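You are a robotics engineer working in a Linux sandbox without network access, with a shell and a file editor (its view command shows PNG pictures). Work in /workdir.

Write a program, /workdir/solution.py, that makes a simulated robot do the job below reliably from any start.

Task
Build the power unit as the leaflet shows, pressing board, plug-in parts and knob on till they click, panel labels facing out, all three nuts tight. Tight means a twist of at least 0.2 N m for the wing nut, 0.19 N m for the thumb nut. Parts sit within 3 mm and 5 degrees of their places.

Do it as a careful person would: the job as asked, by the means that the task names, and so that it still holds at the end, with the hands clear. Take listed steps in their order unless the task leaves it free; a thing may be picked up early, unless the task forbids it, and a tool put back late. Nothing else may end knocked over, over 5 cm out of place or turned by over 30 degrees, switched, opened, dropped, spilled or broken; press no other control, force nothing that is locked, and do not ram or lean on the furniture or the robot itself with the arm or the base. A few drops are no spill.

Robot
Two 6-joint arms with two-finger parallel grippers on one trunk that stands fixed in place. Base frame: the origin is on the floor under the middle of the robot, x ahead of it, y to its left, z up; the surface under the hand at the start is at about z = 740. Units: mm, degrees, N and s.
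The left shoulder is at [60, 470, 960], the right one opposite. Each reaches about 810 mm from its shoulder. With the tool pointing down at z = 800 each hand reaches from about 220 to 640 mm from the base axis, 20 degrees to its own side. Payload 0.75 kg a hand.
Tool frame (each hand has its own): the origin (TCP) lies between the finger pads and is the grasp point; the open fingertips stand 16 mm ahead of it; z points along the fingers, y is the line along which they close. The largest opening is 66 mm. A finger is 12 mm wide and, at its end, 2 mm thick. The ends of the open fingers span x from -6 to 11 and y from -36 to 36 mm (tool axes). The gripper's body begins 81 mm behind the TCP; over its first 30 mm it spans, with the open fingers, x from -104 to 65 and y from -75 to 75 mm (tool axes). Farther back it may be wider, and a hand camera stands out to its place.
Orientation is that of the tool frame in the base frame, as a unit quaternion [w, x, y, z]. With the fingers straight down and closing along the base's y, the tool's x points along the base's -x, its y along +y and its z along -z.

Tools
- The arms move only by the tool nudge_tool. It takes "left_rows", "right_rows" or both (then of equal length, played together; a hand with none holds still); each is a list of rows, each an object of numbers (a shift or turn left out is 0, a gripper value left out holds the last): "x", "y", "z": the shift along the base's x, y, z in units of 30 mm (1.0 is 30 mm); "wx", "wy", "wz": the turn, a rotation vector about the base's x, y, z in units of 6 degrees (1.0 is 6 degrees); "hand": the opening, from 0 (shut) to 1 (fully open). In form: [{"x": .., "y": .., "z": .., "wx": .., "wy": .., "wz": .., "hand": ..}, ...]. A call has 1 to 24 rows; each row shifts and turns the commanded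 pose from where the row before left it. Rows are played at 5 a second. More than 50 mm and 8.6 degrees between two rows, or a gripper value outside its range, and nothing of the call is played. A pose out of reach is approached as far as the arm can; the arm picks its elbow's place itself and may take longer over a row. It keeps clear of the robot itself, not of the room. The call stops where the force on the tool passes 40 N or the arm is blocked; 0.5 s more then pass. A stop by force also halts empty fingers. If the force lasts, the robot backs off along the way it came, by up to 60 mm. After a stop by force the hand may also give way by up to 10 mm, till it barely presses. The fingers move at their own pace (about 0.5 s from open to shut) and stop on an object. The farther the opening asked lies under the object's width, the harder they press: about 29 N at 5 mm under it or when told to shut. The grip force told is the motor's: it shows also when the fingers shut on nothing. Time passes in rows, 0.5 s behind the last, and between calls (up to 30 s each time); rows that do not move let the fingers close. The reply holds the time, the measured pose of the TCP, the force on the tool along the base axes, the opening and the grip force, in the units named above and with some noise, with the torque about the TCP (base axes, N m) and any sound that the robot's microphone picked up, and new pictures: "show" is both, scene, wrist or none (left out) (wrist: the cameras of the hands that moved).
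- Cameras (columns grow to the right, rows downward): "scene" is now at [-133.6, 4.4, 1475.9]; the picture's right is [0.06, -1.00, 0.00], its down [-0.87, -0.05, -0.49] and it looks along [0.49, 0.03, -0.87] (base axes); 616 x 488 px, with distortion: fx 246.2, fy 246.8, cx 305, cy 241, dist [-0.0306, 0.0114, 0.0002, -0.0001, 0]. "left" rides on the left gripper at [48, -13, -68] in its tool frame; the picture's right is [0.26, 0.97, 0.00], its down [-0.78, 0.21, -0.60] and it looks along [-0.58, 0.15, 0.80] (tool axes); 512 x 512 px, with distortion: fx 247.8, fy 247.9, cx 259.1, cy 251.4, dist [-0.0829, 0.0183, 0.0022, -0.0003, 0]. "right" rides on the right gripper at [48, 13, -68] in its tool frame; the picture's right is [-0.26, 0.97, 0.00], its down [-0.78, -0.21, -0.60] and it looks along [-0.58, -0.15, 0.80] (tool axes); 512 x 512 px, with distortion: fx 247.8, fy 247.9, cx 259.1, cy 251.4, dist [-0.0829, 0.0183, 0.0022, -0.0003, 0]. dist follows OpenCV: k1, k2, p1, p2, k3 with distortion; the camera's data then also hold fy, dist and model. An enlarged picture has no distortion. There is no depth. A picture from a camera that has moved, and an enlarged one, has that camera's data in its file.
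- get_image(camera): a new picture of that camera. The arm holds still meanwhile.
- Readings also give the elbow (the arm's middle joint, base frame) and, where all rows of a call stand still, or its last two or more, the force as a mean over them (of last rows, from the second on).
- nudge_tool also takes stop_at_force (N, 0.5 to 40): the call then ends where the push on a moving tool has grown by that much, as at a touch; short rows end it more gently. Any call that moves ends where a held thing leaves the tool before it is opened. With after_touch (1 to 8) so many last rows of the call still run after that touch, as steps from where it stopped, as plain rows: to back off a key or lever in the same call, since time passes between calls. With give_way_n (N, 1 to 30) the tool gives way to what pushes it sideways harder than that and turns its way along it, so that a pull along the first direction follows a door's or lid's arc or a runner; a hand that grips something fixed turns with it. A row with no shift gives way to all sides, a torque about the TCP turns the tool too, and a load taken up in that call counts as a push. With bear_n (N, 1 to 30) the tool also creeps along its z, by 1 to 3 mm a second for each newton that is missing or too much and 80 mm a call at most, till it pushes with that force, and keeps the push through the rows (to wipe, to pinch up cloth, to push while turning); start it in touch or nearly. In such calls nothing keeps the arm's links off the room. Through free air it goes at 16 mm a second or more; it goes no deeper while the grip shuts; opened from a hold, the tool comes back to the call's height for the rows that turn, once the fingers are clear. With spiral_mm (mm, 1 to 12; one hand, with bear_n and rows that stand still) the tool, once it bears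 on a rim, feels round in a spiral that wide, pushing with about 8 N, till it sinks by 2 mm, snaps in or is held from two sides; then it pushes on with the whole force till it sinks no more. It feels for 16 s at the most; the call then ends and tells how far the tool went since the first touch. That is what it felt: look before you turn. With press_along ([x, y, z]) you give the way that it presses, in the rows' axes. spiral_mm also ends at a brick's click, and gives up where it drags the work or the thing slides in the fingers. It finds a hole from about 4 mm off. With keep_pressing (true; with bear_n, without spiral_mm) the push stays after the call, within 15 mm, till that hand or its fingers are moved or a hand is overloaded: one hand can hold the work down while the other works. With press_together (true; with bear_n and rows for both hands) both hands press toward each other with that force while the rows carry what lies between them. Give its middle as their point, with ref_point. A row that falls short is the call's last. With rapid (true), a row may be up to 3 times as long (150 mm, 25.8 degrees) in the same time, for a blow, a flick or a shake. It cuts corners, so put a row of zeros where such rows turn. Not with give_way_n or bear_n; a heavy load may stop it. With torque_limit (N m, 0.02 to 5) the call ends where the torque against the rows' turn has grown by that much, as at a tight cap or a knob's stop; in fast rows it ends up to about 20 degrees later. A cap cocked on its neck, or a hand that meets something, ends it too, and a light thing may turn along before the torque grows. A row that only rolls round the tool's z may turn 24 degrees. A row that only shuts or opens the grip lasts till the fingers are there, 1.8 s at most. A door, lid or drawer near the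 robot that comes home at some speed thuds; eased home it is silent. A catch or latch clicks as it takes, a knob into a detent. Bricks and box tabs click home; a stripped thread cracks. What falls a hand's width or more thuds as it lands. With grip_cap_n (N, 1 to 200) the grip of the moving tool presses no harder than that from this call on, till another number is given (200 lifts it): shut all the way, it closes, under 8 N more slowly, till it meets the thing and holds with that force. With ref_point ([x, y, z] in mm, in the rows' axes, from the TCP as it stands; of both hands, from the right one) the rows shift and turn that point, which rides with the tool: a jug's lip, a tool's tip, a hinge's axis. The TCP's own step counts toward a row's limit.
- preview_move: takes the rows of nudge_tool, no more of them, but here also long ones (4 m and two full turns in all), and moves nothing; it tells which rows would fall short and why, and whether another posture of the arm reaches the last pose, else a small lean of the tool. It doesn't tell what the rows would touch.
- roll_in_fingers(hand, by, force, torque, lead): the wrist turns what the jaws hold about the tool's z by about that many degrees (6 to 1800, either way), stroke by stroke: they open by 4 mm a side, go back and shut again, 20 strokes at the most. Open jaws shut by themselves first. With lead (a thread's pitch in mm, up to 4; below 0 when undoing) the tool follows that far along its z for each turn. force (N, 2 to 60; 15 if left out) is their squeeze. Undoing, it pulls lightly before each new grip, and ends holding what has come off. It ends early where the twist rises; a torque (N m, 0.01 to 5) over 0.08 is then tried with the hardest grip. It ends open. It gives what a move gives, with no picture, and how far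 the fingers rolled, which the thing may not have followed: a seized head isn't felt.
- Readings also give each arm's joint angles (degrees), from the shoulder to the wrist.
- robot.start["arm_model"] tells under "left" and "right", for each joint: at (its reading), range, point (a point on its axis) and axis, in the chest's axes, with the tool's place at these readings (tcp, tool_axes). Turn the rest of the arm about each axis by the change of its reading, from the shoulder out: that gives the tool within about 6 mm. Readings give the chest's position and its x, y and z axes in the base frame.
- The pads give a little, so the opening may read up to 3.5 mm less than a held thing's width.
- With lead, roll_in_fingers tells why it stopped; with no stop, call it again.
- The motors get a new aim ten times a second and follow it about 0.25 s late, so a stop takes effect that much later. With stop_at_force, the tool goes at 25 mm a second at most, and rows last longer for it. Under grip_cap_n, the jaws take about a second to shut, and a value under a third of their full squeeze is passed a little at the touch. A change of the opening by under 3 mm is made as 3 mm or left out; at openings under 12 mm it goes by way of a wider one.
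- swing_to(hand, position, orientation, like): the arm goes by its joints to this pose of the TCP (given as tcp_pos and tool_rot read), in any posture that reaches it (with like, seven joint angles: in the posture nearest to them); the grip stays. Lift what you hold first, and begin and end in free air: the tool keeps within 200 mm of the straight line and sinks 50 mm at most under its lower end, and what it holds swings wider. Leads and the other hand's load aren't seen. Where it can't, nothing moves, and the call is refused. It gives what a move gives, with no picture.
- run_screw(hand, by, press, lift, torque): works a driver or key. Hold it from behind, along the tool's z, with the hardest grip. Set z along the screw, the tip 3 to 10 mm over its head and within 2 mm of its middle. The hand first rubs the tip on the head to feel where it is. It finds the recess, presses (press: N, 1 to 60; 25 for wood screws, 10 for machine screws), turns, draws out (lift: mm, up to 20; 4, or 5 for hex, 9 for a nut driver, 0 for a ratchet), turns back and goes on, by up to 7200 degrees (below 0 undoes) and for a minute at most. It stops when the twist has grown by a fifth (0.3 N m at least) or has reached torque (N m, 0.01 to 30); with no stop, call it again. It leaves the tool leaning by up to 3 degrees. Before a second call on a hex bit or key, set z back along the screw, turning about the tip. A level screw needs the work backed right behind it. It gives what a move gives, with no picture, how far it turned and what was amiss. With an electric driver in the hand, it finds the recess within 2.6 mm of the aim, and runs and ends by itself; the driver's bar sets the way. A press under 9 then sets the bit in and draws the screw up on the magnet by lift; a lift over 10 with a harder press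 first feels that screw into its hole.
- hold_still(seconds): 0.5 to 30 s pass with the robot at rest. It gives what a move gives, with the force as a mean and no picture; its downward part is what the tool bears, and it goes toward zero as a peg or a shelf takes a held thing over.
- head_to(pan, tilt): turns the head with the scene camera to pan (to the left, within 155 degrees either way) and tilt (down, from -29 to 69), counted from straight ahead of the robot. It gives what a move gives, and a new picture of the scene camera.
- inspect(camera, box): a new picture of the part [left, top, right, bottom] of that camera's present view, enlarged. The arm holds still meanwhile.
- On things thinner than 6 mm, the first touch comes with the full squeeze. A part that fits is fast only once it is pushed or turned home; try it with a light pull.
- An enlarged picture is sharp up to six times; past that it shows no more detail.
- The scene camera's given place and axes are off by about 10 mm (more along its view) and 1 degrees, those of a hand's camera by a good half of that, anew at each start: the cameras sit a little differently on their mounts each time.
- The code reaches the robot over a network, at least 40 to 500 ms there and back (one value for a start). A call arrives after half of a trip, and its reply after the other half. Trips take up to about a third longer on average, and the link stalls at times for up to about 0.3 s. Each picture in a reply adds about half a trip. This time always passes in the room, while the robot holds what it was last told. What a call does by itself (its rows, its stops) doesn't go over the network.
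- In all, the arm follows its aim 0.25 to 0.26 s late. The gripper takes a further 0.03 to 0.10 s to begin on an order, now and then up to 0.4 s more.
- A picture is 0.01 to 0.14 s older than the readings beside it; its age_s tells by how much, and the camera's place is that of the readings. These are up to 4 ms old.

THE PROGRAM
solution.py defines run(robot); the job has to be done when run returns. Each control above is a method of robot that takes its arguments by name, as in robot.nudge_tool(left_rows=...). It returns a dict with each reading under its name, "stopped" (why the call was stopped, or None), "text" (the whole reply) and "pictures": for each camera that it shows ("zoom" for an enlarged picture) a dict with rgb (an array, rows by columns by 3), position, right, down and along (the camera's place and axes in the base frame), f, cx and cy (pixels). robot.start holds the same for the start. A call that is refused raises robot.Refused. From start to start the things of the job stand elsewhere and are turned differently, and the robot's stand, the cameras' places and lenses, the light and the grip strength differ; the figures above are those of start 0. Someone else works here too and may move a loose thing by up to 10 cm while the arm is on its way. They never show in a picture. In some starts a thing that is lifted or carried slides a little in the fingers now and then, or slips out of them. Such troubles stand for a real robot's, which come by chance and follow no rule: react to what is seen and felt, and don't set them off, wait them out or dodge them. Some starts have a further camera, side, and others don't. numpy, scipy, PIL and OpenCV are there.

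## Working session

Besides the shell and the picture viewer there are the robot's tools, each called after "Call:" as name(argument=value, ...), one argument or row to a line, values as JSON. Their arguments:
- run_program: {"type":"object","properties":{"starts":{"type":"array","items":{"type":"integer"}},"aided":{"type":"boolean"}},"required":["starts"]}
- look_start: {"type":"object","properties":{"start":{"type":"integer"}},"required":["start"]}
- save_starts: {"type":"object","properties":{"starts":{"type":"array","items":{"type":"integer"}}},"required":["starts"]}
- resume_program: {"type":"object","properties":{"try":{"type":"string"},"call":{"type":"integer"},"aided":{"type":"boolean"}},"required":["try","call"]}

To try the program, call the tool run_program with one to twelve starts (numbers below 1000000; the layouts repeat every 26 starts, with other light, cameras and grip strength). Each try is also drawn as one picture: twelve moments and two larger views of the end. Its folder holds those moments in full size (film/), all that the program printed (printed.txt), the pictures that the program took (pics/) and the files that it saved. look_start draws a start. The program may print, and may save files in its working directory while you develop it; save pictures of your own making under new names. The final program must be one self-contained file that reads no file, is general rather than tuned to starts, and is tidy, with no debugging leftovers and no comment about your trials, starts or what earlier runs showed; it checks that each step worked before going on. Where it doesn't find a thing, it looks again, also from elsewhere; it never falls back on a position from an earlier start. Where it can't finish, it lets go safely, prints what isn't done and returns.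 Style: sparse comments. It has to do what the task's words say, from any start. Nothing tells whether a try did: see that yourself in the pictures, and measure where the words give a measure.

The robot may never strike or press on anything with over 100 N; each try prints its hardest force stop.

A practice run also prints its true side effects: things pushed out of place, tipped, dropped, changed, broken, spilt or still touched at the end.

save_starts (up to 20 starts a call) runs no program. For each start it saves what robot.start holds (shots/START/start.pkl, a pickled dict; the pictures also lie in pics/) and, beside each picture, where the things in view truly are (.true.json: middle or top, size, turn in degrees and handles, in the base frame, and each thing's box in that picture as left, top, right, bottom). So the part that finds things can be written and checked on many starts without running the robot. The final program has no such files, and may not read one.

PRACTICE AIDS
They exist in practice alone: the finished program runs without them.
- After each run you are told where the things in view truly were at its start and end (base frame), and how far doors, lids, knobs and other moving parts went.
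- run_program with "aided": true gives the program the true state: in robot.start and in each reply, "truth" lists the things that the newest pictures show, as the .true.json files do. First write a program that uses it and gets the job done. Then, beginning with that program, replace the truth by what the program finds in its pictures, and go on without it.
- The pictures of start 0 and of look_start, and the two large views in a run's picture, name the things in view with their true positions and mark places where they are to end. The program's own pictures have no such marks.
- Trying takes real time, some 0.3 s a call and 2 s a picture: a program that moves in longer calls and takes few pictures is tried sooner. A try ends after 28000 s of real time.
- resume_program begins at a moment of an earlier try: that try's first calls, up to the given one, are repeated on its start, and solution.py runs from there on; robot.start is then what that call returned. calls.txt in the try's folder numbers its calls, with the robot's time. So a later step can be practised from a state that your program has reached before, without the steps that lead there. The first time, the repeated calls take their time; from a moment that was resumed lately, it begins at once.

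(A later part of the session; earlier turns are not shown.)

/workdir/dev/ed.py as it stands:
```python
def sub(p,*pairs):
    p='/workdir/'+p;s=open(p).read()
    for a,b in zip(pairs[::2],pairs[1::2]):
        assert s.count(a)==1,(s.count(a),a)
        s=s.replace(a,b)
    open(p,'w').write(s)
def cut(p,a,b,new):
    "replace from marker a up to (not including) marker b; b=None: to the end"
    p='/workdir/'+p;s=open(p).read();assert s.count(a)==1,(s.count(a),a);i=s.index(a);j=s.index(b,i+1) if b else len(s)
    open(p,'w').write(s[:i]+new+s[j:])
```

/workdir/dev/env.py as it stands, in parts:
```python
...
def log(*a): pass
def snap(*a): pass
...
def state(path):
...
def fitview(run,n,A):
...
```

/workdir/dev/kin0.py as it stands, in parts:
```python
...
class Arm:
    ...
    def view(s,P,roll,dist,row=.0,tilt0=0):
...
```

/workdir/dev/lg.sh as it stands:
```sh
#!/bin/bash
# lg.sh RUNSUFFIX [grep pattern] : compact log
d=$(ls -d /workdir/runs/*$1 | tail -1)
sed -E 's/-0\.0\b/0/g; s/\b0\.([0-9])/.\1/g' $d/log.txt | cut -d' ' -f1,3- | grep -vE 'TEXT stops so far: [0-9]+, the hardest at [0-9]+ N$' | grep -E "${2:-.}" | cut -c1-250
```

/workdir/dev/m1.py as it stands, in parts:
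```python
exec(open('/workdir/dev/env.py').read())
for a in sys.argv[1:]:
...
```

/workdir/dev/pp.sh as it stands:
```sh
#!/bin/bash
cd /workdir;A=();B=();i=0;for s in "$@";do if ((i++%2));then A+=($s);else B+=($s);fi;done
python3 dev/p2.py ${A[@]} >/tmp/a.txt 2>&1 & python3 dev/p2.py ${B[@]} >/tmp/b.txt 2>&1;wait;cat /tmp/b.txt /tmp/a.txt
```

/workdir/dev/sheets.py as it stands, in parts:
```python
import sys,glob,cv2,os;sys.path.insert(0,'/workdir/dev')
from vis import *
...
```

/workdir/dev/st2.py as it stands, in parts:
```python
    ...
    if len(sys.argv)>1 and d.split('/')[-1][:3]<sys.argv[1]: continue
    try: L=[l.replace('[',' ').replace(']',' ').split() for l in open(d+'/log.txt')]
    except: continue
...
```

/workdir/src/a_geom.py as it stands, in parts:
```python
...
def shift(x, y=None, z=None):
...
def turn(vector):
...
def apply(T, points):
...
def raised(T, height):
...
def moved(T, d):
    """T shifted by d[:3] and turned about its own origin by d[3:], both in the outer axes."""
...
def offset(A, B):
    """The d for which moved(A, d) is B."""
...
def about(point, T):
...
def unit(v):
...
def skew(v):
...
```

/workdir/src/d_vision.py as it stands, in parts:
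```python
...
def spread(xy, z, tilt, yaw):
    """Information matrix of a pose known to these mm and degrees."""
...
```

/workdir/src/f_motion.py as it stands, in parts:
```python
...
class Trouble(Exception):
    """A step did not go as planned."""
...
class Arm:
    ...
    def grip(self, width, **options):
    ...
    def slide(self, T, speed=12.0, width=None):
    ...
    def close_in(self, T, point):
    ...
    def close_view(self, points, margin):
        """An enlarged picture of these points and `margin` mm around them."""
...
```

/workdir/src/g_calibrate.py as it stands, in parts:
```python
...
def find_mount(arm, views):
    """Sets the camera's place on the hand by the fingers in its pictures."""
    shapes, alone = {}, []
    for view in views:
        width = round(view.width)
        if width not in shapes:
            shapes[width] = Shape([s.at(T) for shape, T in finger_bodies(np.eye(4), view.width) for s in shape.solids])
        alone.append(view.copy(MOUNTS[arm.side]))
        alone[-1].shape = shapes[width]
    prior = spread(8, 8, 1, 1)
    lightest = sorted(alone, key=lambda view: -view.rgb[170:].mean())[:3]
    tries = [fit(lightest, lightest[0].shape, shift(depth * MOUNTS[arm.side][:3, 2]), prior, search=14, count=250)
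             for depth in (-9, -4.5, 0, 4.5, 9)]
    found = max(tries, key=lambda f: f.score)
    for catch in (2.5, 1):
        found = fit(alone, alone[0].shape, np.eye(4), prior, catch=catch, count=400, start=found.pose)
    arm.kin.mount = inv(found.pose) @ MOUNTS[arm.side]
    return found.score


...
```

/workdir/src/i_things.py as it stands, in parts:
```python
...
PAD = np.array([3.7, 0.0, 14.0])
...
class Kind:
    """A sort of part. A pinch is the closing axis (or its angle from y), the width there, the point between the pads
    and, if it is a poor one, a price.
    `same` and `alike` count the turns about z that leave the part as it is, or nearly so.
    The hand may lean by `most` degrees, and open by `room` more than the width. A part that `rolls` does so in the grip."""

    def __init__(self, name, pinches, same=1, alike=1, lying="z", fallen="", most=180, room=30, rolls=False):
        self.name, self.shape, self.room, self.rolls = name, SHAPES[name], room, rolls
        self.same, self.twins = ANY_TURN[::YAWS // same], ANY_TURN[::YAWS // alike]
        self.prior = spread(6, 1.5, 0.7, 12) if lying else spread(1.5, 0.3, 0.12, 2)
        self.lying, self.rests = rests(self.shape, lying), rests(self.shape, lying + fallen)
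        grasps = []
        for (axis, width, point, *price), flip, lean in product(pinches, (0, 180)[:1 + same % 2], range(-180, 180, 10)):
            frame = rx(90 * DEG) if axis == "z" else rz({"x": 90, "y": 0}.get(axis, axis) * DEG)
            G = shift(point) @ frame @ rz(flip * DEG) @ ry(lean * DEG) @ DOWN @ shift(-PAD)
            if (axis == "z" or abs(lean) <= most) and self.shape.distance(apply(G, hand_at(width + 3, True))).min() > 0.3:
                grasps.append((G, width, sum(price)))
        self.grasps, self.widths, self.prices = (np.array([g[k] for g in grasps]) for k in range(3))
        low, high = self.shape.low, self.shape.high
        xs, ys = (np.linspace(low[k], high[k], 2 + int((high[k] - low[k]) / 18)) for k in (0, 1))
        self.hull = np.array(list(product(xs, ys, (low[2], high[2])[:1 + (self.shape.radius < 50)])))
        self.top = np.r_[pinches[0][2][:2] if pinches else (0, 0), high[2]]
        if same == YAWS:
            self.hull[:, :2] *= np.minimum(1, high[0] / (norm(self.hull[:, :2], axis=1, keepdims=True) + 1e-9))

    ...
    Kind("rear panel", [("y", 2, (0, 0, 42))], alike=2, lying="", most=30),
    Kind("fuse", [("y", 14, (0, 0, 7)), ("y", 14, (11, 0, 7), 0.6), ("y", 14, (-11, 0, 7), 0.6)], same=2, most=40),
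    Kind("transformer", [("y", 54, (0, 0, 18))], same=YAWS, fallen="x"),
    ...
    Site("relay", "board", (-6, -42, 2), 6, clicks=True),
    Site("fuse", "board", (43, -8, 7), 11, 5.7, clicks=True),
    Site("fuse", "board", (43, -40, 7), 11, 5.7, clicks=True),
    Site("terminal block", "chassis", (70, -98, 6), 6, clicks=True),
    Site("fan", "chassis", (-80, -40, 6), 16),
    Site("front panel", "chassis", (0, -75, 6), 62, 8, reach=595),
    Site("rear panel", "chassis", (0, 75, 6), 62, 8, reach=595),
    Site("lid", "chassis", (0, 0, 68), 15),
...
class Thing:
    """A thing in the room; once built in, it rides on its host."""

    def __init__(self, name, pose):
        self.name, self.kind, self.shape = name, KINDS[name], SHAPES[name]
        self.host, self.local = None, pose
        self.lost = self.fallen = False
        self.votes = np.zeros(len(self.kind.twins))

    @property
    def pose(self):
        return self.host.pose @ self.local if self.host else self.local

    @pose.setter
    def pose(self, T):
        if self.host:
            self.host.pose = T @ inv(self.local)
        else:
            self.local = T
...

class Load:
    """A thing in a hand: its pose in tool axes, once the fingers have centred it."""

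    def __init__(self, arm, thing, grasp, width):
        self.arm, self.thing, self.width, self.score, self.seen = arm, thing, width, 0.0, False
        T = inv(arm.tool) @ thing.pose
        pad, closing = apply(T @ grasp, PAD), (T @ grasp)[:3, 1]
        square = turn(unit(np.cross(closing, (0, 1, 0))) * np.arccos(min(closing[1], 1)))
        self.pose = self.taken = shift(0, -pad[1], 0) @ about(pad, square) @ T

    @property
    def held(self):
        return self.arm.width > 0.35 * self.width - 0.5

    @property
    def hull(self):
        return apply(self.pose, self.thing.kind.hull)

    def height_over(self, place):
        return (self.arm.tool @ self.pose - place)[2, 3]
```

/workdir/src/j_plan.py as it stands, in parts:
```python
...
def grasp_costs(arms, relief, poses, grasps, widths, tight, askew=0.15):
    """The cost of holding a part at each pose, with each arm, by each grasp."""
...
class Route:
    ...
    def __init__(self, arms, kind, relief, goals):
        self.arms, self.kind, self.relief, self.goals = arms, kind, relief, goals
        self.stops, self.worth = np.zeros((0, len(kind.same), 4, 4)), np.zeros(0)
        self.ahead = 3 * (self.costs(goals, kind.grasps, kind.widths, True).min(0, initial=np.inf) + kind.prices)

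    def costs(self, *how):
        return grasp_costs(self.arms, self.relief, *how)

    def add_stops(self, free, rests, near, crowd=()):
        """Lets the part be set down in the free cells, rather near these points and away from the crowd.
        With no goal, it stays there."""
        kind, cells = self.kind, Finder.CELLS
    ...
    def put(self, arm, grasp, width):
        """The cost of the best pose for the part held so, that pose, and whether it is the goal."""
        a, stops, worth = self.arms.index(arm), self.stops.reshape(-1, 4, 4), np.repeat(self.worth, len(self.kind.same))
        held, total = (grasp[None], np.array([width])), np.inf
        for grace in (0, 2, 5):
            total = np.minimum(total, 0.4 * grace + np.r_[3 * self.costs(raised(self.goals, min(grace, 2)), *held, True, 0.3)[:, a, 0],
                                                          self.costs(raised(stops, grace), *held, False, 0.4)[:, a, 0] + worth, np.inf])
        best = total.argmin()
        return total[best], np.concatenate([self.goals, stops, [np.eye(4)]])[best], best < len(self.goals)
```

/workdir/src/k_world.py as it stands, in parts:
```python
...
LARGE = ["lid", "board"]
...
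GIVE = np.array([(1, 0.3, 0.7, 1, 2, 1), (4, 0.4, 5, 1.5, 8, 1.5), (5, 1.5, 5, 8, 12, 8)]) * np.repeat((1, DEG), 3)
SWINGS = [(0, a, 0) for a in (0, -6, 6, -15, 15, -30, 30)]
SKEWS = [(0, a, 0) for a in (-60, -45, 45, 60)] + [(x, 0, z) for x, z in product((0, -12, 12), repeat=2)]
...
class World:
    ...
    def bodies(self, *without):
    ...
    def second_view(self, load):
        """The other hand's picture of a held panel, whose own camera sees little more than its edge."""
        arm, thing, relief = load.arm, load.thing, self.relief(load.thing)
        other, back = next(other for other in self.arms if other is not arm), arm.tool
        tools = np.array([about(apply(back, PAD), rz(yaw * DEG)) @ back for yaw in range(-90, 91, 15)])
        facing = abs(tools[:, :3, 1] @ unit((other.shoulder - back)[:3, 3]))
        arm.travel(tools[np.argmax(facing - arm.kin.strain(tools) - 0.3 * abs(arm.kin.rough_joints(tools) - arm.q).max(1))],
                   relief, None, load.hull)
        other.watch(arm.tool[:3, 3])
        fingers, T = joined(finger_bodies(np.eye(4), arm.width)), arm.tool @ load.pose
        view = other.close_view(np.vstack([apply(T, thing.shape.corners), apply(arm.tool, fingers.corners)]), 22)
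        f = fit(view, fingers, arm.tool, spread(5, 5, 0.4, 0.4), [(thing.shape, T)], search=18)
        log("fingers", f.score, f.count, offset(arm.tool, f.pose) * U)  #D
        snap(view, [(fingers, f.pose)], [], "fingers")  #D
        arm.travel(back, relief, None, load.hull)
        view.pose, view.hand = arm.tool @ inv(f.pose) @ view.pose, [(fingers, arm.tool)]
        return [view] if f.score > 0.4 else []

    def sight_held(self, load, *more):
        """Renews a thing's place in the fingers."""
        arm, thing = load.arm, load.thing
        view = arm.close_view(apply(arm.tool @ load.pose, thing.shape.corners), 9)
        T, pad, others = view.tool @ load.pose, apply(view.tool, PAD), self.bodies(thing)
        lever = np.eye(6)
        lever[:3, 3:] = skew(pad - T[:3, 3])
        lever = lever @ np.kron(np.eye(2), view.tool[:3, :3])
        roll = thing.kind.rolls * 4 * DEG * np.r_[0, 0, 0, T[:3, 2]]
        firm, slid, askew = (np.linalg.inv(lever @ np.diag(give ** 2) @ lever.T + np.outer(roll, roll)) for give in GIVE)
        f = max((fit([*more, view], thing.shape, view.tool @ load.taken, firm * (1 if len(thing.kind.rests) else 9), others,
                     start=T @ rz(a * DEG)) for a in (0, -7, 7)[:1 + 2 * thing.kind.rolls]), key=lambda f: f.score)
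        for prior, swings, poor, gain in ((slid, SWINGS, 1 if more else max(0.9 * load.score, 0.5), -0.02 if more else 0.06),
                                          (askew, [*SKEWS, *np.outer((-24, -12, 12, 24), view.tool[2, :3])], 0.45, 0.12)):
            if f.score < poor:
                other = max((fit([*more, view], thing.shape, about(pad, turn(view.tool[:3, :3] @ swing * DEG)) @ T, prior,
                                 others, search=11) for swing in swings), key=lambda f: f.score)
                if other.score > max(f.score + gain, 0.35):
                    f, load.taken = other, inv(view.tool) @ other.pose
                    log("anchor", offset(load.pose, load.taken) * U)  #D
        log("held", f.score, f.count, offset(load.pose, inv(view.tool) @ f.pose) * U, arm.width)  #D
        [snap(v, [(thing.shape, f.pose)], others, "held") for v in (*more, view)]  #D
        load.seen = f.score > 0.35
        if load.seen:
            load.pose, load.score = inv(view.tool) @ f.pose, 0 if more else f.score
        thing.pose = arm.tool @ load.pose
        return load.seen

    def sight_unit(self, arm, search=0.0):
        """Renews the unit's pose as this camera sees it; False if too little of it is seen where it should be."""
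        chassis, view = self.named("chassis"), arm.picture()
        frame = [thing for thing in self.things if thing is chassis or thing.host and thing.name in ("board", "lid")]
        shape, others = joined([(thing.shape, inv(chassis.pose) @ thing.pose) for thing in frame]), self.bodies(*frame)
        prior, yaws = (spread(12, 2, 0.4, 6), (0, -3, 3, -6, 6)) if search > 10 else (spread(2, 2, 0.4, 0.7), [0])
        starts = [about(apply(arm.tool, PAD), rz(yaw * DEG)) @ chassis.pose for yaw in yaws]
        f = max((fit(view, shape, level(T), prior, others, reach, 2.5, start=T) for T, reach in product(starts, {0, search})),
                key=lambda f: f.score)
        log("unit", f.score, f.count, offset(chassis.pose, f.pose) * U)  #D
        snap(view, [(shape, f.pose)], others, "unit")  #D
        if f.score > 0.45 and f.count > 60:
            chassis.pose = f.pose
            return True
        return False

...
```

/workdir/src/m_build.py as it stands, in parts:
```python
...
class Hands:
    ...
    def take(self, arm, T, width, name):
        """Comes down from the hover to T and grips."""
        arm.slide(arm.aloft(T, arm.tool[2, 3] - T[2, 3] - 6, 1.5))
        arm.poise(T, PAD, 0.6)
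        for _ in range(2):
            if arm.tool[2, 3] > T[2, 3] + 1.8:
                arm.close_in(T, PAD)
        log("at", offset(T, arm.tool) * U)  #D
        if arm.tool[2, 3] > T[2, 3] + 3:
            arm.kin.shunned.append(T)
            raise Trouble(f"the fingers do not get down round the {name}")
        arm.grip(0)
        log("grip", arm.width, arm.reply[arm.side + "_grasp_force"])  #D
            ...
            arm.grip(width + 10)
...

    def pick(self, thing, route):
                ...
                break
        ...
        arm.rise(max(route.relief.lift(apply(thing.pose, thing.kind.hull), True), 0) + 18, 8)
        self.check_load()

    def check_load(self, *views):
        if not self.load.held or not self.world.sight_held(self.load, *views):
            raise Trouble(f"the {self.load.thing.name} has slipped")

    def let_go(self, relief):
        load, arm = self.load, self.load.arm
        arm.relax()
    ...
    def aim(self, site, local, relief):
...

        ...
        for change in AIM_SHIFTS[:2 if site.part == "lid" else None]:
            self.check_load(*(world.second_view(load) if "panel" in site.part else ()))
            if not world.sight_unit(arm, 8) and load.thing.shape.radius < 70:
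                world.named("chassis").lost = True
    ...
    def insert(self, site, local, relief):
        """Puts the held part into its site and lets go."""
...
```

```bash
cd /workdir && cp -r src bak/src_ctx11
cat > /tmp/e1.py <<'EOT'
import sys;sys.path.insert(0,'/workdir/dev')
from ed import *
W='src/k_world.py'
cut(W,'    def sight_held(self','    def sight_unit(self','''    def sight_held(self, load, doubt=0.0):
        """Renews a thing's place in the fingers. The farther it seems to have moved, the clearer that has to show."""
        arm, thing = load.arm, load.thing
        views = self.second_view(load) if "panel" in thing.name else []
        views.append(arm.close_view(apply(arm.tool @ load.pose, thing.shape.corners), 9))
        tool, others = views[-1].tool, self.bodies(thing)
        T, pad, lever = tool @ load.pose, apply(tool, PAD), np.eye(6)
        lever[:3, 3:] = skew(pad - T[:3, 3])
        lever = lever @ np.kron(np.eye(2), tool[:3, :3])
        roll = thing.kind.rolls * 4 * DEG * np.r_[0, 0, 0, T[:3, 2]]
        firm, slid, askew = (np.linalg.inv(lever @ np.diag(give ** 2) @ lever.T + np.outer(roll, roll)) for give in GIVE)

        def swung(pose, swings):
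            return [tool @ about(PAD, turn(np.multiply(swing, DEG))) @ pose for swing in swings]

        rolled = [tool @ pose @ rz(a * DEG) for pose in load.anchors for a in (0, -7, 7)[:1 + 2 * thing.kind.rolls]]
        guesses = [(firm, rolled, 0, 1, 0.03),
                   (slid, swung(load.squared(load.pose), SWINGS), 11, max(0.9 * load.score, 0.5), 0.06),
                   (askew, swung(load.pose, [*SKEWS, *np.outer((-24, -12, 12, 24), tool[2, :3])]), 11, 0.45 - doubt, 0.12)]
        f = fit(views, thing.shape, T, 100 * firm, others, catch=0.5) if load.seen else Fit(T)
        if "panel" in thing.name:
            f, guesses = Fit(T), guesses[1:len(views)]
        for prior, poses, search, poor, gain in guesses:
            if f.score < poor:
                other = max((fit(views, thing.shape, pose, prior, others, search) for pose in poses), key=lambda f: f.score)
                if other.score > max(f.score + gain + doubt, 0.33):
                    f = other
                    if search:
                        load.anchors[1:] = [inv(tool) @ f.pose]
                        log("anchor", offset(load.pose, load.anchors[1]) * U)  #D
        log("held", f.score, f.count, offset(load.pose, inv(tool) @ f.pose) * U, arm.width)  #D
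        [snap(v, [(thing.shape, f.pose)], others, "held") for v in views]  #D
        load.seen = f.score > 0.33
        if load.seen:
            load.pose, load.score = inv(tool) @ f.pose, f.score
        thing.pose = arm.tool @ load.pose
        return load.seen

''')
sub(W,'''        frame = [thing for thing in self.things if thing is chassis or thing.host and thing.name in ("board", "lid")]
''','''        frame = [chassis, *[thing for thing in map(self.named, LARGE) if thing.host][:1]]
''','''others, reach, 2.5, start=T) for T, reach in product(starts, {0, search})),''','''others, reach, 2.5, 1000, T) for T, reach in product(starts, {0, search})),''',
'f.count > 60','f.count > 35',
'''        other, back = next(other for other in self.arms if other is not arm), arm.tool
''','''        other, back = next(other for other in self.arms if other is not arm), raised(arm.tool, 20)
        arm.slide(back)
''')
T='src/i_things.py'
cut(T,'class Load:','    @property\n    def held','''class Load:
    """A thing in a hand, with its pose in tool axes. Its anchors are the poses that it was taken in and has slid to."""

    def __init__(self, arm, thing, grasp, width):
        self.arm, self.thing, self.grasp, self.width, self.score, self.seen = arm, thing, grasp, width, 0.0, False
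        self.pose = self.squared(inv(arm.tool) @ thing.pose)
        self.anchors = [self.pose]

    def squared(self, T):
        """The pose once the fingers have centred it."""
        pad, closing = apply(T @ self.grasp, PAD), (T @ self.grasp)[:3, 1]
        square = turn(unit(np.cross(closing, (0, 1, 0))) * np.arccos(min(closing[1], 1)))
        return shift(0, -pad[1], 0) @ about(pad, square) @ T

''')
sub(T,'(0, -75, 6), 62, 8, reach=595','(0, -75, 6), 62, 8, reach=560','(0, 75, 6), 62, 8, reach=595','(0, 75, 6), 62, 8, reach=560',
'(43, -8, 7), 11, 5.7, clicks=True','(43, -8, 7), 11, 5.7, clicks=True, reach=580','(43, -40, 7), 11, 5.7, clicks=True','(43, -40, 7), 11, 5.7, clicks=True, reach=580',
'''    The hand may lean by `most` degrees, and open by `room` more than the width. A part that `rolls` does so in the grip."""''',
'''    The hand may lean by `most` degrees (by `last` when it puts the part in), and open by `room` more than the width.
    A part that `rolls` does so in the grip."""''',
'most=180, room=30, rolls=False):\n        self.name, self.shape, self.room, self.rolls = name, SHAPES[name], room, rolls','most=180, last=180, room=30, rolls=False):\n        self.name, self.shape, self.last, self.room, self.rolls = name, SHAPES[name], last, room, rolls',
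'''(-11, 0, 7), 0.6)], same=2, most=40),''','''(-11, 0, 7), 0.6)], same=2, most=40, last=14),''')
P='src/j_plan.py'
sub(P,'''        self.ahead = 3 * (self.costs(goals, kind.grasps, kind.widths, True).min(0, initial=np.inf) + kind.prices)
''','''        self.ahead = self.goal_costs(goals, kind.grasps, kind.widths, 0.15).min(0, initial=np.inf) + 3 * kind.prices
''','''        return grasp_costs(self.arms, self.relief, *how)
''','''        return grasp_costs(self.arms, self.relief, *how)

    def goal_costs(self, goals, grasps, widths, askew):
        return 3 * self.costs(goals, grasps, widths, True, askew) + 8 * (-grasps[:, 2, 2] < np.cos(self.kind.last * DEG))
''','''            total = np.minimum(total, 0.4 * grace + np.r_[3 * self.costs(raised(self.goals, min(grace, 2)), *held, True, 0.3)[:, a, 0],
                                                          self.costs(raised(stops, grace), *held, False, 0.4)[:, a, 0] + worth, np.inf])
''','''            at_goals = self.goal_costs(raised(self.goals, min(grace, 2)), *held, 0.3)[:, a, 0]
            at_stops = self.costs(raised(stops, grace), *held, False, 0.4)[:, a, 0] + worth
            total = np.minimum(total, 0.4 * grace + np.r_[at_goals, at_stops, np.inf])
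''')
M='src/m_build.py'
sub(M,'''        for _ in range(2):
            if arm.tool[2, 3] > T[2, 3] + 1.8:
                arm.close_in(T, PAD)
''','''        for most in (14, 6):
            if 1.8 < arm.tool[2, 3] - T[2, 3] < most:
                arm.close_in(T, PAD)
''','''        self.check_load()

    def check_load(self, *views):
        if not self.load.held or not self.world.sight_held(self.load, *views):
            raise Trouble(f"the {self.load.thing.name} has slipped")
''','''        self.check_load()

    def check_load(self, doubt=0.0, thorough=False):
        """Feels and looks that the part is in the fingers; a panel is only looked at in a thorough check."""
        load = self.load
        if not load.held or (thorough or "panel" not in load.thing.name) and not self.world.sight_held(load, doubt):
            raise Trouble(f"the {load.thing.name} has slipped")
''','''            self.check_load(*(world.second_view(load) if "panel" in site.part else ()))
''','''            self.check_load(thorough=True)
''','''                    self.check_load()
                    world.sight_unit(arm)''','''                    self.check_load(doubt=0.1)
                    world.sight_unit(arm)''')
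G='src/g_calibrate.py'
cut(G,'    prior = spread(8, 8, 1, 1)','    arm.kin.mount = inv(','''    prior, best = spread(10, 10, 1, 1), Fit(np.eye(4))
    lightest = sorted(alone, key=lambda view: -view.rgb[170:].mean())
    for k, aside in enumerate([(0, 0), (6, 0), (-6, 0), (0, 6), (0, -6)]):
        tries = [fit(lightest[k:k + 3], alone[0].shape, shift(MOUNTS[arm.side][:3, :3] @ (*aside, depth)), prior,
                     search=14, count=250) for depth in range(-20, 21, 4)]
        found = max(tries, key=lambda f: f.score)
        for catch in (2.5, 1):
            found = fit(alone, alone[0].shape, np.eye(4), prior, catch=catch, count=400, start=found.pose)
        best = max(best, found, key=lambda f: f.score)
        log("mount", arm.side, found.score, offset(np.eye(4), found.pose) * U)  #D
        if best.score > 0.65:
            break
''')
sub(G,'''    arm.kin.mount = inv(found.pose) @ MOUNTS[arm.side]
    return found.score
''','''    arm.kin.mount = inv(best.pose) @ MOUNTS[arm.side]
''')
EOT
python3 /tmp/e1.py && python3 dev/lint.py; grep -n "taken" src/*.py; sed -n 58,110p dev/env.py | cut -c1-260; cat dev/p2.py | cut -c1-220
```

```text
attr? {'SPREAD', 'from_rotvec', 'as_rotvec', 'setter', 'CORNER', 'CELLS', 'from_matrix'}
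name? set() unused set()
2580 lines; long: 3
src/i_things.py:182:    """A thing in a hand, with its pose in tool axes. Its anchors are the poses that it was taken in and has slid to."""
src/k_world.py:379:        route, taken = Route(self.arms, thing.kind, self.relief(thing), np.zeros((0, 4, 4))), np.zeros_like(self.free)
src/k_world.py:380:        taken[cells_of(footprint)] = True
src/k_world.py:381:        route.add_stops(self.free & ~grown(taken, 8), thing.as_it_lies or [np.eye(4)], [thing.middle])
class FakeArm:
    def __init__(s,side): s.balance=np.ones(3);s.side=side;s.kin=Kinematics(side);s.shoulder=shift(SHOULDERS[side])
    locate=Arm.locate
def mkview(l,A):
    v=View.__new__(View);v.rgb=cv2.imdecode(l['jpg'],1);v.f,v.c,v.read,v.q,v.width=l['f'],l['c'],l['read'],l['q'],l['width']
    v.size=np.array(v.rgb.shape[1::-1]);v.blurred={};v.shape=v.codes=None;v.arm=A[l['side']];return v.arm.locate(v)
def packview(v,**k): return dict(side=v.arm.side,jpg=cv2.imencode('.png',v.rgb)[1],f=v.f,c=v.c,read=v.read,q=v.q,width=v.width,**k)
def survey_data(s):
    L=pickle.load(open(glob.glob(f'/workdir/runs/01[78]_start{s}/log.pkl')[0],'rb'));A={h:FakeArm(h) for h in SHOULDERS}
    try:
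        for h,(m,e) in pickle.load(open(f'/workdir/dev/cal{s}.pkl','rb')).items(): A[h].kin.mount,A[h].kin.errors=m,e
    except FileNotFoundError: pass
    return A,[mkview(l,A) for l in L]
U=np.array([1,1,1,57.3,57.3,57.3])
def closeups():
    L,C=pickle.load(open('/workdir/runs/019_start18/log.pkl','rb'));A={h:FakeArm(h) for h in SHOULDERS};Z={}
    for h,(m,e) in C.items(): A[h].kin.mount,A[h].kin.errors=m,e
    for l in L: v=mkview(l,A);v.P=l.get('P');Z.setdefault(l['tag'],[]).append(v)
    return A,Z
def run_views(suffix,lo=0,hi=55,A=None):
    d=sorted(glob.glob(f'/workdir/runs/*{suffix}'))[-1];A=A or {h:FakeArm(h) for h in SHOULDERS};V=[]
    for n in sorted(int(os.path.basename(f)[:-4]) for f in glob.glob(d+'/v/*.pkl')):
        if lo<=n<=hi: V.append(mkview(pickle.load(open(f'{d}/v/{n}.pkl','rb')),A));V[-1].n=n
    return A,V
NOTES=[]
def note(*a): NOTES.extend(a)
def log(*a): pass
def snap(*a): pass
def load_world(s,A=None):
    C,TH,lf,fr=pickle.load(open(f'/workdir/dev/W{s}.pkl','rb'));A=A or [FakeArm(h) for h in SHOULDERS]
    for a in A: a.kin.mount,a.kin.errors=C[a.side]
    W=World(A);W.things=[Thing(n,T) for n,T in TH];W.leaflet,W.free=lf,fr;return W
def checkpoint(*a): pass
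def state(path):
    "arms and world as dumped in runs/PATH.pkl"
    d=pickle.load(open(f'/workdir/runs/{path}.pkl','rb'));A={h:FakeArm(h) for h in SHOULDERS};W=World(list(A.values()));W.leaflet,W.free=d['leaflet'],d['free'];W.things=[Thing(*t[:2]) for t in d['things']]
    for t,(_,_,h,v) in zip(W.things,d['things']): t.host,t.votes=None if h is None else W.things[h],v
    for a,x in zip(A.values(),d['arms']): a.kin.mount,a.kin.errors,a.aim,a.balance,a.lens,a.bench_tint=(*x,np.array([.23,0]))[:6]
    return A,W
def wrap(a): return (a+np.pi)%(2*np.pi)-np.pi
def fitview(run,n,A):
    "view n of a run with the fit that was logged for it"
    d=f'/workdir/runs/{run}/v/{n}';v=mkview(pickle.load(open(d+'.pkl','rb')),A);F=pickle.load(open(d+'.fit','rb'));v.pose=F['pose'];v.n=n
    return v,F['T'],[(SHAPES[k],T) for k,T in F['others']],F
# offline dry run of the job's planning, with motions stubbed
exec(open('/workdir/dev/top.py').read().split("if __name__")[0])
tl=lambda T:round(np.arccos(min(1,-T[2,2]))/DEG)
OUT=[]
class Dry:
    load=None
    def carry(s,th,r):
        for k in range(5):
            c,a,AP,G,w=r.pick(th.pose)
            if a is None: raise Trouble('XXX')
            c2,P,fin=r.put(a,G,w);OUT.append('~'*int(norm(offset(AP,G)[3:])/.19)+f'{a.side[0].upper()}{round(tl(th.pose@G)/10) or ""}>{round(tl(P@G)/10) or ""}');th.pose=P
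            if k==0: c0=c
            if fin or not len(r.goals): OUT.append('(%.1f)'%c0 if c0>3.5 else '');return P
    def drag(s,arm,T,move):
        ch=W.named('chassis');ch.pose=dragged(ch.pose,apply(inv(ch.pose)@T,PAD),unit(move),norm(move))[-1];OUT.append(f'[{arm.side[0]}{tl(T)} {move[0]:.0f},{move[1]:.0f}]')
ims=[]
for s in sys.argv[1:]:
    W=load_world(int(s));OUT.clear();t0=time.process_time();J=Job.__new__(Job);J.world,J.hands,J.sites=W,Dry(),list(STEPS);J.refind=lambda t:0;P0=W.named('chassis').pose
    pa=J.put_aside
    def aside(ts,f):
        for t in ts: OUT.append('{'+t.name[:4]);pa([t],f);OUT.append('}')
    J.put_aside=aside
    for site in STEPS:
        host=W.named(site.host);th=min([t for t in W.things if t.name==site.part and not t.host],key=lambda t:norm(t.middle-host.middle));OUT.append(' '+site.part[:3]+':')
        for attempt in range(3):
          try:
            J.get_ready(th);r=J.open_route(th,site)
            if W.overreach(W.named('chassis').pose,[site])[0]>0: OUT.append('FAR')
            J.hands.carry(th,r);break
          except Trouble as e: OUT.append('!!!'+str(e)[-12:])
        th.host,th.local=host,site.pose;del J.sites[0]
    d=offset(P0,W.named('chassis').pose);print(s,round(time.process_time()-t0),''.join(OUT),'moved %.0f %.0f'%(norm(d[:3]),d[5]/DEG));ims.append(lab(topview(W,k=2.6),s))
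save('c1',grid(ims,3))
```

```bash
cd /workdir && cat > dev/h1.py <<'EOT'
# replay of in-hand sightings with the present code; prints where it differs from the run
exec(open('/workdir/dev/env.py').read())
for run in sys.argv[1:]:
    d=f'/workdir/runs/{run}';L=[l.replace('[',' ').replace(']',' ').split() for l in open(d+'/log.txt')];L=[w for w in L if len(w)>2 and w[2] not in('play','TEXT','anchor')]
    load=None;cnt=0;t0=time.process_time()
    for i,w in enumerate(L):
        if w[2]=='####': A,W=state(f'{run}/state{w[0]}')
        if w[2]=='held':
            v,T,others,F=fitview(run,int(w[0]),A)
            if 'panel' in F['name']: continue
            arm=v.arm;arm.tool,arm.width=v.tool,v.width;arm.close_view=lambda *a:v;W.bodies=lambda *a:others;old=inv(v.tool)@T
            if L[i-1][2]=='grip':
                first=moved(old,-np.array(w[5:11],float)/U);th=Thing(F['name'],v.tool@first);load=Load(arm,th,inv(first),v.width)
            W.sight_held(load,0.1*(L[i-1][2]=='unit'));e=offset(old,load.pose)*U;cnt+=1
            if norm(e[:3])>1 or norm(e[3:5])>2 or not load.seen: print(run[-2:],w[0],F['name'],L[i-1][2],w[3],round(load.score,2),load.seen,e.round(1),'from first',(offset(load.anchors[0],load.pose)*U).round(1))
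    print(run,cnt,round(time.process_time()-t0))
EOT
(python3 dev/h1.py 043_start40 043_start44 042_start1 043_start39 > /tmp/a.txt 2>&1 & python3 dev/h1.py 043_start38 042_start3 043_start49 043_start43 > /tmp/b.txt 2>&1; wait; cat /tmp/a.txt /tmp/b.txt | sed -E 's/ +/ /g; s/-0\. /0 /g; s/0\. /0 /g')
```

```text
40 784 relay unit 0.57 0.48 True [-0.2 0 -1.1 -1. -3.7 0.1] from first [ 0.3 0.1 0.1 -0.5 0 0 ]
40 975 fan unit 0.63 0.56 True [-3.6 -0.1 -0.1 0.2 -3.6 0.6] from first [ 0.2 -0.2 -0.4 0.4 0.1 -0.1]
40 991 fan wiggled 0.57 0.58 True [ 0 2.7 0 -3.2 -0.1 0.5] from first [ 0.2 -0.2 -0.4 0.4 0.1 -0.1]
40 995 fan unit 0.61 0.44 True [12.8 2.8 5.4 -3.4 15. -0.2] from first [ 0.2 -0.2 -0.4 0.3 0 -0.1]
40 1009 fan wiggled 0.74 0.76 True [12.7 -0.1 6.5 0.2 15.2 -0.1] from first [ 0.3 0.1 -0.4 -0.2 0.1 -1.1]
40 1014 fan unit 0.68 0.73 True [12.7 -0.2 6.6 0.2 15.1 0 ] from first [ 0.3 0.1 -0.4 -0.2 0.1 -1.1]
40 1025 fan wiggled 0.73 0.84 True [13.5 -0.3 6.9 0.4 16.1 -0.2] from first [ 0.8 0.5 -0.2 -0.4 1. -0.4]
40 1040 fan wiggled 0.62 0.65 True [ 1.2 -1.5 -0.7 1.6 1. -0.3] from first [ 3.2 -0.8 -1.1 1. 4.1 -0.2]
40 1044 fan unit 0.54 0.54 True [ 2.5 -1.9 -0.5 2.1 2.4 -0.5] from first [ 3.2 -0.8 -1.1 1. 4.1 -0.2]
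40 1055 fan wiggled 0.61 0.72 True [ 1.8 0 -1.2 -0.4 1.5 0 ] from first [ 4.2 -0.7 -1.3 0.8 5.6 0.1]
40 1059 fan unit 0.52 0.51 True [ 3.4 -3.1 -0.6 3.5 3.2 -0.7] from first [ 4.2 -2. -1.3 2.4 5.6 -0.2]
40 1071 fan wiggled 0.52 0.71 True [ 3.1 0 -1.6 -0.6 4. -0.2] from first [ 5.9 -0.7 -1.6 0.7 8.1 0.2]
40 1075 fan unit 0.60 0.38 True [-20.6 3.3 21.6 -0.7 -49.9 -1. ] from first [ 6. -0.7 -1.6 0.7 8.2 0.2]
043_start40 113 10
44 855 relay push 0.70 0.57 True [-0.7 0 0 -0.1 -3.8 -0.1] from first [-0.1 -0.1 0.2 -0.1 -0.5 -0.1]
44 924 fuse push 0.65 0.9 True [ 1.4 -0.1 0 0.2 5.5 -0.9] from first [ 1.4 -0.1 -0.1 -0.2 7.7 0.6]
043_start44 103 9
t1 876 heat sink unit 0.70 0.68 True [-1. -0.1 0.7 0.2 -1.3 0 ] from first [ 1.6 0.2 -1.5 -0.2 2.5 0.5]
t1 886 heat sink push 0.76 0.79 True [-2.9 0 1.8 0 -3.7 -0.3] from first [-0.3 0.2 -0.1 -0.2 0.3 -0.3]
t1 954 relay unit 0.67 0.57 True [-0.5 -0.1 1.9 0 2.7 0 ] from first [-0.5 0.1 -0.3 -0.1 1.3 0.1]
t1 966 relay wiggled 0.63 0.63 True [-0.6 0 2. 0 2.6 0.1] from first [-0.5 0.1 -0.3 -0.1 1.3 0.1]
t1 970 relay unit 0.59 0.57 True [-0.6 0 2. 0 2.5 0.1] from first [-0.5 0.1 -0.3 -0.1 1.3 0.1]
t1 982 relay wiggled 0.65 0.65 True [-0.6 -0.1 2.1 0.1 2.7 0 ] from first [-0.4 0.1 -0.3 0 1.7 -0.1]
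t1 986 relay unit 0.60 0.6 True [-0.6 -0.1 2.1 0.1 2.7 0 ] from first [-0.4 0.1 -0.3 0 1.7 -0.1]
042_start1 114 9
39 171 board grip 0.72 0.0 False [ 6.4 -0.6 -18.4 -0.6 0.3 0.8] from first [0 0 0 0 0 0.]
39 1108 fuse held 0.82 0.83 True [-0.1 -2.1 0.3 15.8 0 7.2] from first [ -6.4 0 -3.7 0 -45.2 0.6]
39 1112 fuse put 0.77 0.76 True [-0.1 -2.1 0.3 15.8 -0.1 7.2] from first [ -6.4 0 -3.7 0 -45.2 0.6]
39 1382 terminal block unit 0.51 0.41 True [ 0.5 -0.2 -1.3 0 -1. 0 ] from first [ 0.6 -0.1 0.5 0.1 -0.7 -0.2]
043_start39 110 11
38 926 relay put 0.63 0.64 True [ 0.3 -0.1 -0.1 0.1 3.2 0 ] from first [ 0.3 -0.1 -0.1 0.5 3.1 -0.2]
38 1585 knob push 0.51 0.56 True [-0.4 0 1.5 0.3 0.6 0 ] from first [-0.2 0.1 1.4 0.1 1. 0 ]
043_start38 96 7
t3 820 relay unit 0.57 0.6 True [-0.1 0.1 0.1 -0.1 -2.8 0.2] from first [ 0 0.1 0.2 -0.2 -0.6 0.1]
t3 831 relay wiggled 0.57 0.6 True [-0.1 0 0.1 0 -2.8 0.2] from first [ 0 0.1 0.2 -0.2 -0.6 0.1]
t3 835 relay unit 0.56 0.64 True [-0.2 0.1 0.1 -0.2 -2.8 0.3] from first [ 0 0.1 0.2 -0.2 -0.6 0.1]
t3 843 relay wiggled 0.59 0.66 True [-0.1 0 0.1 0 -2.7 0.2] from first [ 0 0.1 0.2 -0.2 -0.6 0.1]
t3 847 relay unit 0.59 0.64 True [-0.2 0.1 0.1 -0.1 -2.8 0.2] from first [ 0 0.1 0.2 -0.2 -0.6 0.1]
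t3 858 relay wiggled 0.59 0.6 True [-0.1 0 0.1 0 -2.7 0.2] from first [ 0 0.1 0.2 -0.2 -0.6 0.1]
t3 862 relay unit 0.59 0.64 True [-0.1 0.1 0.1 -0.1 -2.7 0.2] from first [ 0 0.1 0.2 -0.2 -0.6 0.1]
t3 869 relay push 0.73 0.62 True [-0.7 0.1 0.1 -0.2 -3.7 0.2] from first [ 0 0.1 0.2 -0.2 -0.6 0.1]
t3 871 relay push 0.77 0.63 True [-0.7 0 0.1 0 -3.7 0.2] from first [ 0 0.1 0.2 -0.2 -0.6 0.1]
t3 1146 terminal block put 0.57 0.5 True [-2.5 0 -2.4 -0.2 -8.6 -0.1] from first [-0.1 0.2 0.3 0.3 0.6 0 ]
t3 1226 fan unit 0.59 0.63 True [-4. 0 2.8 0.9 -3.5 0.8] from first [0 -0.3 -0.1 0.4 0 -0.4]
t3 1236 fan wiggled 0.55 0.72 True [-3.4 0.4 2.5 0.3 -2.9 0.6] from first [-0.3 0.1 -0.2 -0.2 -0.5 -0.3]
t3 1240 fan unit 0.59 0.62 True [-3.7 0.1 2.5 0.6 -3.2 0.8] from first [-0.3 0.1 -0.2 -0.2 -0.5 -0.3]
t3 1247 fan wiggled 0.56 0.7 True [-3.3 0.4 2.4 0.3 -2.8 0.7] from first [-0.4 0.1 -0.2 -0.2 -0.6 -0.3]
t3 1251 fan unit 0.56 0.61 True [-3.7 0.2 2.7 0.6 -3.2 0.9] from first [-0.4 0.1 -0.2 -0.2 -0.6 -0.4]
t3 1258 fan wiggled 0.52 0.72 True [-3.9 0.4 2.5 0.3 -3.4 0.8] from first [-0.8 0.2 -0.3 -0.3 -1.1 -0.4]
t3 1262 fan unit 0.53 0.62 True [-5.9 0.4 2.4 0.2 -5.5 1.2] from first [-0.8 0.2 -0.3 -0.3 -1.1 -0.4]
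t3 1277 fan wiggled 0.62 0.67 True [-1.6 0.1 3.2 0.9 -1. 0.3] from first [ 2.4 0.4 0 -0.5 4.1 0.2]
t3 1281 fan unit 0.59 0.64 True [-1.6 0.3 3.1 0.5 -1. 0.3] from first [ 2.4 0.4 0 -0.5 4.1 0.2]
t3 1287 fan wiggled 0.63 0.75 True [-1.4 0.1 3.2 0.8 -0.7 0.3] from first [ 2.3 0.4 0 -0.5 4.1 0.2]
t3 1291 fan unit 0.60 0.65 True [-1.4 0.2 3.1 0.5 -0.7 0.9] from first [ 2.3 0.4 0 -0.5 4. 0.2]
t3 1749 thumb nut grip 0.49 0.48 True [ 0.7 0 0.1 0.2 2.3 0 ] from first [ 0.6 0.4 0.7 0.2 2.4 0 ]
t3 1751 thumb nut put 0.49 0.45 True [ 0.7 0 0.1 0.2 2.3 0 ] from first [ 0.6 0.4 0.7 0.2 2.4 0 ]
t3 1755 thumb nut unit 0.49 0.45 True [ 0.7 -0.1 0.1 0.2 2.3 0 ] from first [ 0.7 0.4 0.7 0.2 2.4 0 ]
042_start3 132 10
49 920 relay put 0.71 0.6 True [ 0.3 0 1.3 0 4. 0.2] from first [-0.3 0.3 1. 0.6 3.5 -0.5]
49 924 relay unit 0.66 0.64 True [-0.3 -0.1 1.3 0.1 0.6 0.5] from first [-0.3 0.3 1. 0.6 3.5 -0.5]
49 935 relay push 0.76 0.6 True [ 0.3 -0.2 1.3 0.2 4.1 0.2] from first [-0.3 0.3 1. 0.6 3.5 -0.5]
49 937 relay push 0.73 0.6 True [ 0.3 -0.2 1.3 0.2 4.1 0.2] from first [-0.3 0.3 1. 0.6 3.6 -0.5]
043_start49 100 9
43 690 capacitor put 0.57 0.58 True [0 0 -0.1 0.2 4.2 -0.8] from first [ -2.9 0.5 0.9 -10.6 2.4 -6.3]
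43 1134 terminal block put 0.35 0.41 True [-0.8 0 0.5 0.2 -5.3 0 ] from first [ 0.2 0.1 0.3 0.1 -0.2 0 ]
043_start43 112 13
```

```bash
cd /workdir && cat > /tmp/e2.py <<'EOT'
import sys;sys.path.insert(0,'/workdir/dev')
from ed import *
W='src/k_world.py'
cut(W,'        rolled = [tool @ pose','        log("held"','''        rolled = [tool @ pose @ rz(a * DEG) for pose in load.anchors for a in (0, -7, 7)[:1 + 2 * thing.kind.rolls]]
        skewed = swung(load.pose, [*SKEWS, *np.outer((-24, -12, 12, 24), tool[2, :3])]) + [raised(T, -12), raised(T, -20)]
        guesses = [(firm, rolled, 0, 1, 0.03),
                   (slid, swung(load.squared(load.pose), SWINGS), 11, max(0.9 * load.score, 0.5), 0.06),
                   (askew, skewed, 11, 0.45 - doubt, 0.12)]
        f = fit(views, thing.shape, T, 100 * firm, others, catch=0.5) if load.seen else Fit(T)
        if "panel" in thing.name:
            f, guesses = Fit(T), guesses[1:len(views)]
        for prior, poses, search, poor, gain in guesses:
            if f.score < poor:
                other = max((fit(views, thing.shape, pose, prior, others, search, catch)
                             for pose, catch in product(poses, (3,) if search else (3, 1))), key=lambda f: f.score)
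                if other.score > max(f.score + gain + doubt, 0.33):
                    f = other
                    if search:
                        load.anchors[1:] = [inv(tool) @ f.pose]
                        log("anchor", offset(load.pose, load.anchors[1]) * U)  #D
''')
EOT
python3 /tmp/e2.py; (python3 dev/h1.py 043_start39 043_start45 043_start47 > /tmp/a.txt 2>&1 & python3 dev/h1.py 043_start38 043_start49 043_start35 043_start41 > /tmp/b.txt 2>&1; wait; cat /tmp/a.txt /tmp/b.txt | sed -E 's/ +/ /g; s/-0\. /0 /g; s/0\. /0 /g'); ls dev/W*.pkl | wc -l;  dev/pp.sh $(seq 0 25) | sed -E 's/ (sea|tra|dis|cho|cap|hea|rel|ter|fan|kno):[LR0-9>~]*( |$)/ /g; s/ (sea|tra|dis|cho|cap|hea|rel|ter|fan|kno):[LR0-9>~]*( |$)/ /g'
```

```text
39 1108 fuse held 0.82 0.82 True [0 -2.1 0.3 15.7 0.6 7.2] from first [ -6.3 0 -3.8 -0.1 -44.6 0.6]
39 1112 fuse put 0.77 0.76 True [0 -2.1 0.2 15.7 0.4 7.2] from first [ -6.3 0 -3.8 -0.1 -44.6 0.6]
39 1382 terminal block unit 0.51 0.41 True [ 0.5 -0.2 -1.3 0 -1. 0 ] from first [ 0.6 -0.1 0.5 0.1 -0.7 -0.2]
043_start39 110 13
45 849 relay push 0.78 0.6 True [-3. -0.1 -0.1 0.1 -7.6 0.1] from first [-1.1 0 -0.1 -0.1 -3.8 -0.1]
043_start45 88 8
043_start47 106 12
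38 941 relay push 0.79 0.57 True [-0.7 0 -0.2 0 -2.4 0 ] from first [ 0.2 -0.1 -0.4 0.5 1.8 -0.2]
38 943 relay push 0.79 0.58 True [-0.7 0 -0.2 0 -2.3 0 ] from first [ 0.2 -0.1 -0.4 0.5 1.8 -0.2]
38 1585 knob push 0.51 0.56 True [-0.4 0 1.5 0.3 0.6 0 ] from first [-0.2 0 1.5 0.1 1. 0 ]
043_start38 96 8
49 918 relay grip 0.65 0.59 True [-0.1 -0.2 -1.1 -0.8 -3. 0.2] from first [-0.4 0.1 -0.1 -0.2 0.5 -0.3]
49 924 relay unit 0.66 0.58 True [-0.4 -0.3 0 -0.7 -3. 0.8] from first [-0.4 0.1 -0.3 -0.2 -0.2 -0.2]
49 1119 terminal block push 0.51 0.59 True [-1.2 0 0.2 0.1 -2.4 0 ] from first [-0.8 0 0.2 0.2 -1.8 -0.1]
043_start49 100 9
35 1025 terminal block put 0.70 0.53 True [-0.8 0.3 -1. -0.8 -8.9 0 ] from first [ 0.5 -0.1 0.3 0.3 0 -0.8]
35 1043 terminal block grip 0.59 0.61 True [ 3.8 -0.2 -2.6 1.4 27. 0.5] from first [ 4.6 -0.7 -2. 1.8 27.7 -1.9]
35 1045 terminal block put 0.40 0.39 True [ 2.1 -0.1 -1.3 0.1 15.5 0.7] from first [ 2.8 -0.6 -0.7 0.9 15.7 -1.8]
35 1760 thumb nut grip 0.51 0.51 True [ 0.4 0 -0.2 0.4 2.6 0 ] from first [0.6 0.3 0.1 0.3 1.7 0 ]
35 1762 thumb nut put 0.47 0.44 True [ 0.4 -0.1 -0.2 0.5 2.5 0 ] from first [0.6 0.3 0.1 0.3 1.7 0 ]
35 1766 thumb nut put 0.51 0.49 True [ 0.4 -0.1 -0.2 0.4 2.5 0 ] from first [0.6 0.3 0.1 0.3 1.7 0 ]
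043_start35 117 21
41 814 relay put 0.51 0.68 True [-0.3 0.1 -0.4 0.5 -2. 0 ] from first [-0.4 0.1 -0.2 0.3 -2.8 -0.2]
41 956 terminal block grip 0.49 0.55 True [ 4.1 0 -4.4 -0.1 24.4 -0.1] from first [ 3.8 0.1 -4.5 -0.1 25.1 -0.1]
043_start41 115 10
25
Traceback (most recent call last):
  File "/workdir/dev/p2.py", line 27, in <module>
    J.get_ready(th);r=J.open_route(th,site)
    ~~~~~~~~~~~^^^^
  File "/workdir/src/n_job.py", line 68, in get_ready
    world.check_unit()
    ~~~~~~~~~~~~~~~~^^
  File "/workdir/src/k_world.py", line 306, in check_unit
    arm = self.face(chassis.middle, 230, UP, [self.nearest_arm(chassis.middle)])
  File "/workdir/src/k_world.py", line 167, in face
    + 0.6 * far + 0.1 * abs(arm.kin.rough_joints(tools) - arm.q).max(1))
                                                          ^^^^^
AttributeError: 'FakeArm' object has no attribute 'q'
Traceback (most recent call last):
  File "/workdir/dev/p2.py", line 27, in <module>
    J.get_ready(th);r=J.open_route(th,site)
    ~~~~~~~~~~~^^^^
  File "/workdir/src/n_job.py", line 68, in get_ready
    world.check_unit()
    ~~~~~~~~~~~~~~~~^^
  File "/workdir/src/k_world.py", line 306, in check_unit
    arm = self.face(chassis.middle, 230, UP, [self.nearest_arm(chassis.middle)])
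  File "/workdir/src/k_world.py", line 167, in face
    + 0.6 * far + 0.1 * abs(arm.kin.rough_joints(tools) - arm.q).max(1))
                                                          ^^^^^
AttributeError: 'FakeArm' object has no attribute 'q'
```

```bash
cd /workdir && sed -i 's/J.refind=lambda t:0;/J.refind=lambda t:0;W.check_unit=lambda:0;/' dev/p2.py && python3 dev/sheets.py 400 043_start35 r1022 1022 1025 r1043 1043 1045 043_start41 r956 956 043_start38 r941 941 043_start45 r849 849; dev/lg.sh 043_start35 | awk '$1>=1010 && $1<=1055' | grep -v play| cut -c1-100
```

```text
12
1010 sight fuse .90 .86 437 [.2 -.2 .1 -.2 .1 .0]
1010 check [-.1 .1 0 .0 .0 -.1] heard: snap
1010 #### STATE 12 terminal block
1013 sight terminal block .60 .88 506 [-1.8 -1.5 -1.5 .0 -.1 .5]
1013 evidence [157.3 3.6] [3.5 -42.7]
1013 votes [199.8 .0]
1013 == pick terminal block 3.42 right 40 40.37
1015 sight terminal block .61 .95 455 [1.4 .9 .1 .1 .0 .0]
1019 at [2.3 -.2 1.6 .2 -.5 -.1]
1020 grip 38.90 30.00
1022 anchor [5.0 -.3 -4.5 .7 26.5 -.8]
1022 held .59 430 [5.0 -.3 -4.5 .7 26.5 -.8] 38.90
1022 put 4.16 False [476.0 -244.2 747.0]
1025 anchor [-3.6 -.1 5.9 .2 -17.6 -.2]
1025 held .70 427 [-3.6 -.1 5.9 .2 -17.6 -.2] 38.90
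1031 down [-.5 -1.2 -.6 -.3 -.2 .2]
1034 == pick terminal block 3.06 right 40 40.27
1036 sight terminal block .67 .92 479 [-.6 1.2 -.3 .1 0 .4]
1040 at [-3.3 -1.6 -1.7 -.7 .5 -.1]
1041 grip 39.00 29.80
1043 anchor [.8 -.5 .6 .9 .7 -2.2]
1043 held .59 473 [.8 -.5 .6 .9 .7 -2.2] 39.00
1043 put 2.25 False [520.0 -212.0 740.0]
1045 held .40 474 [-.1 0 .0 .2 -.5 -.1] 39.00
1052 down [-4.0 -1.4 -3.4 .2 .7 .3]
1055 == pick terminal block .09 right 14 .81
```

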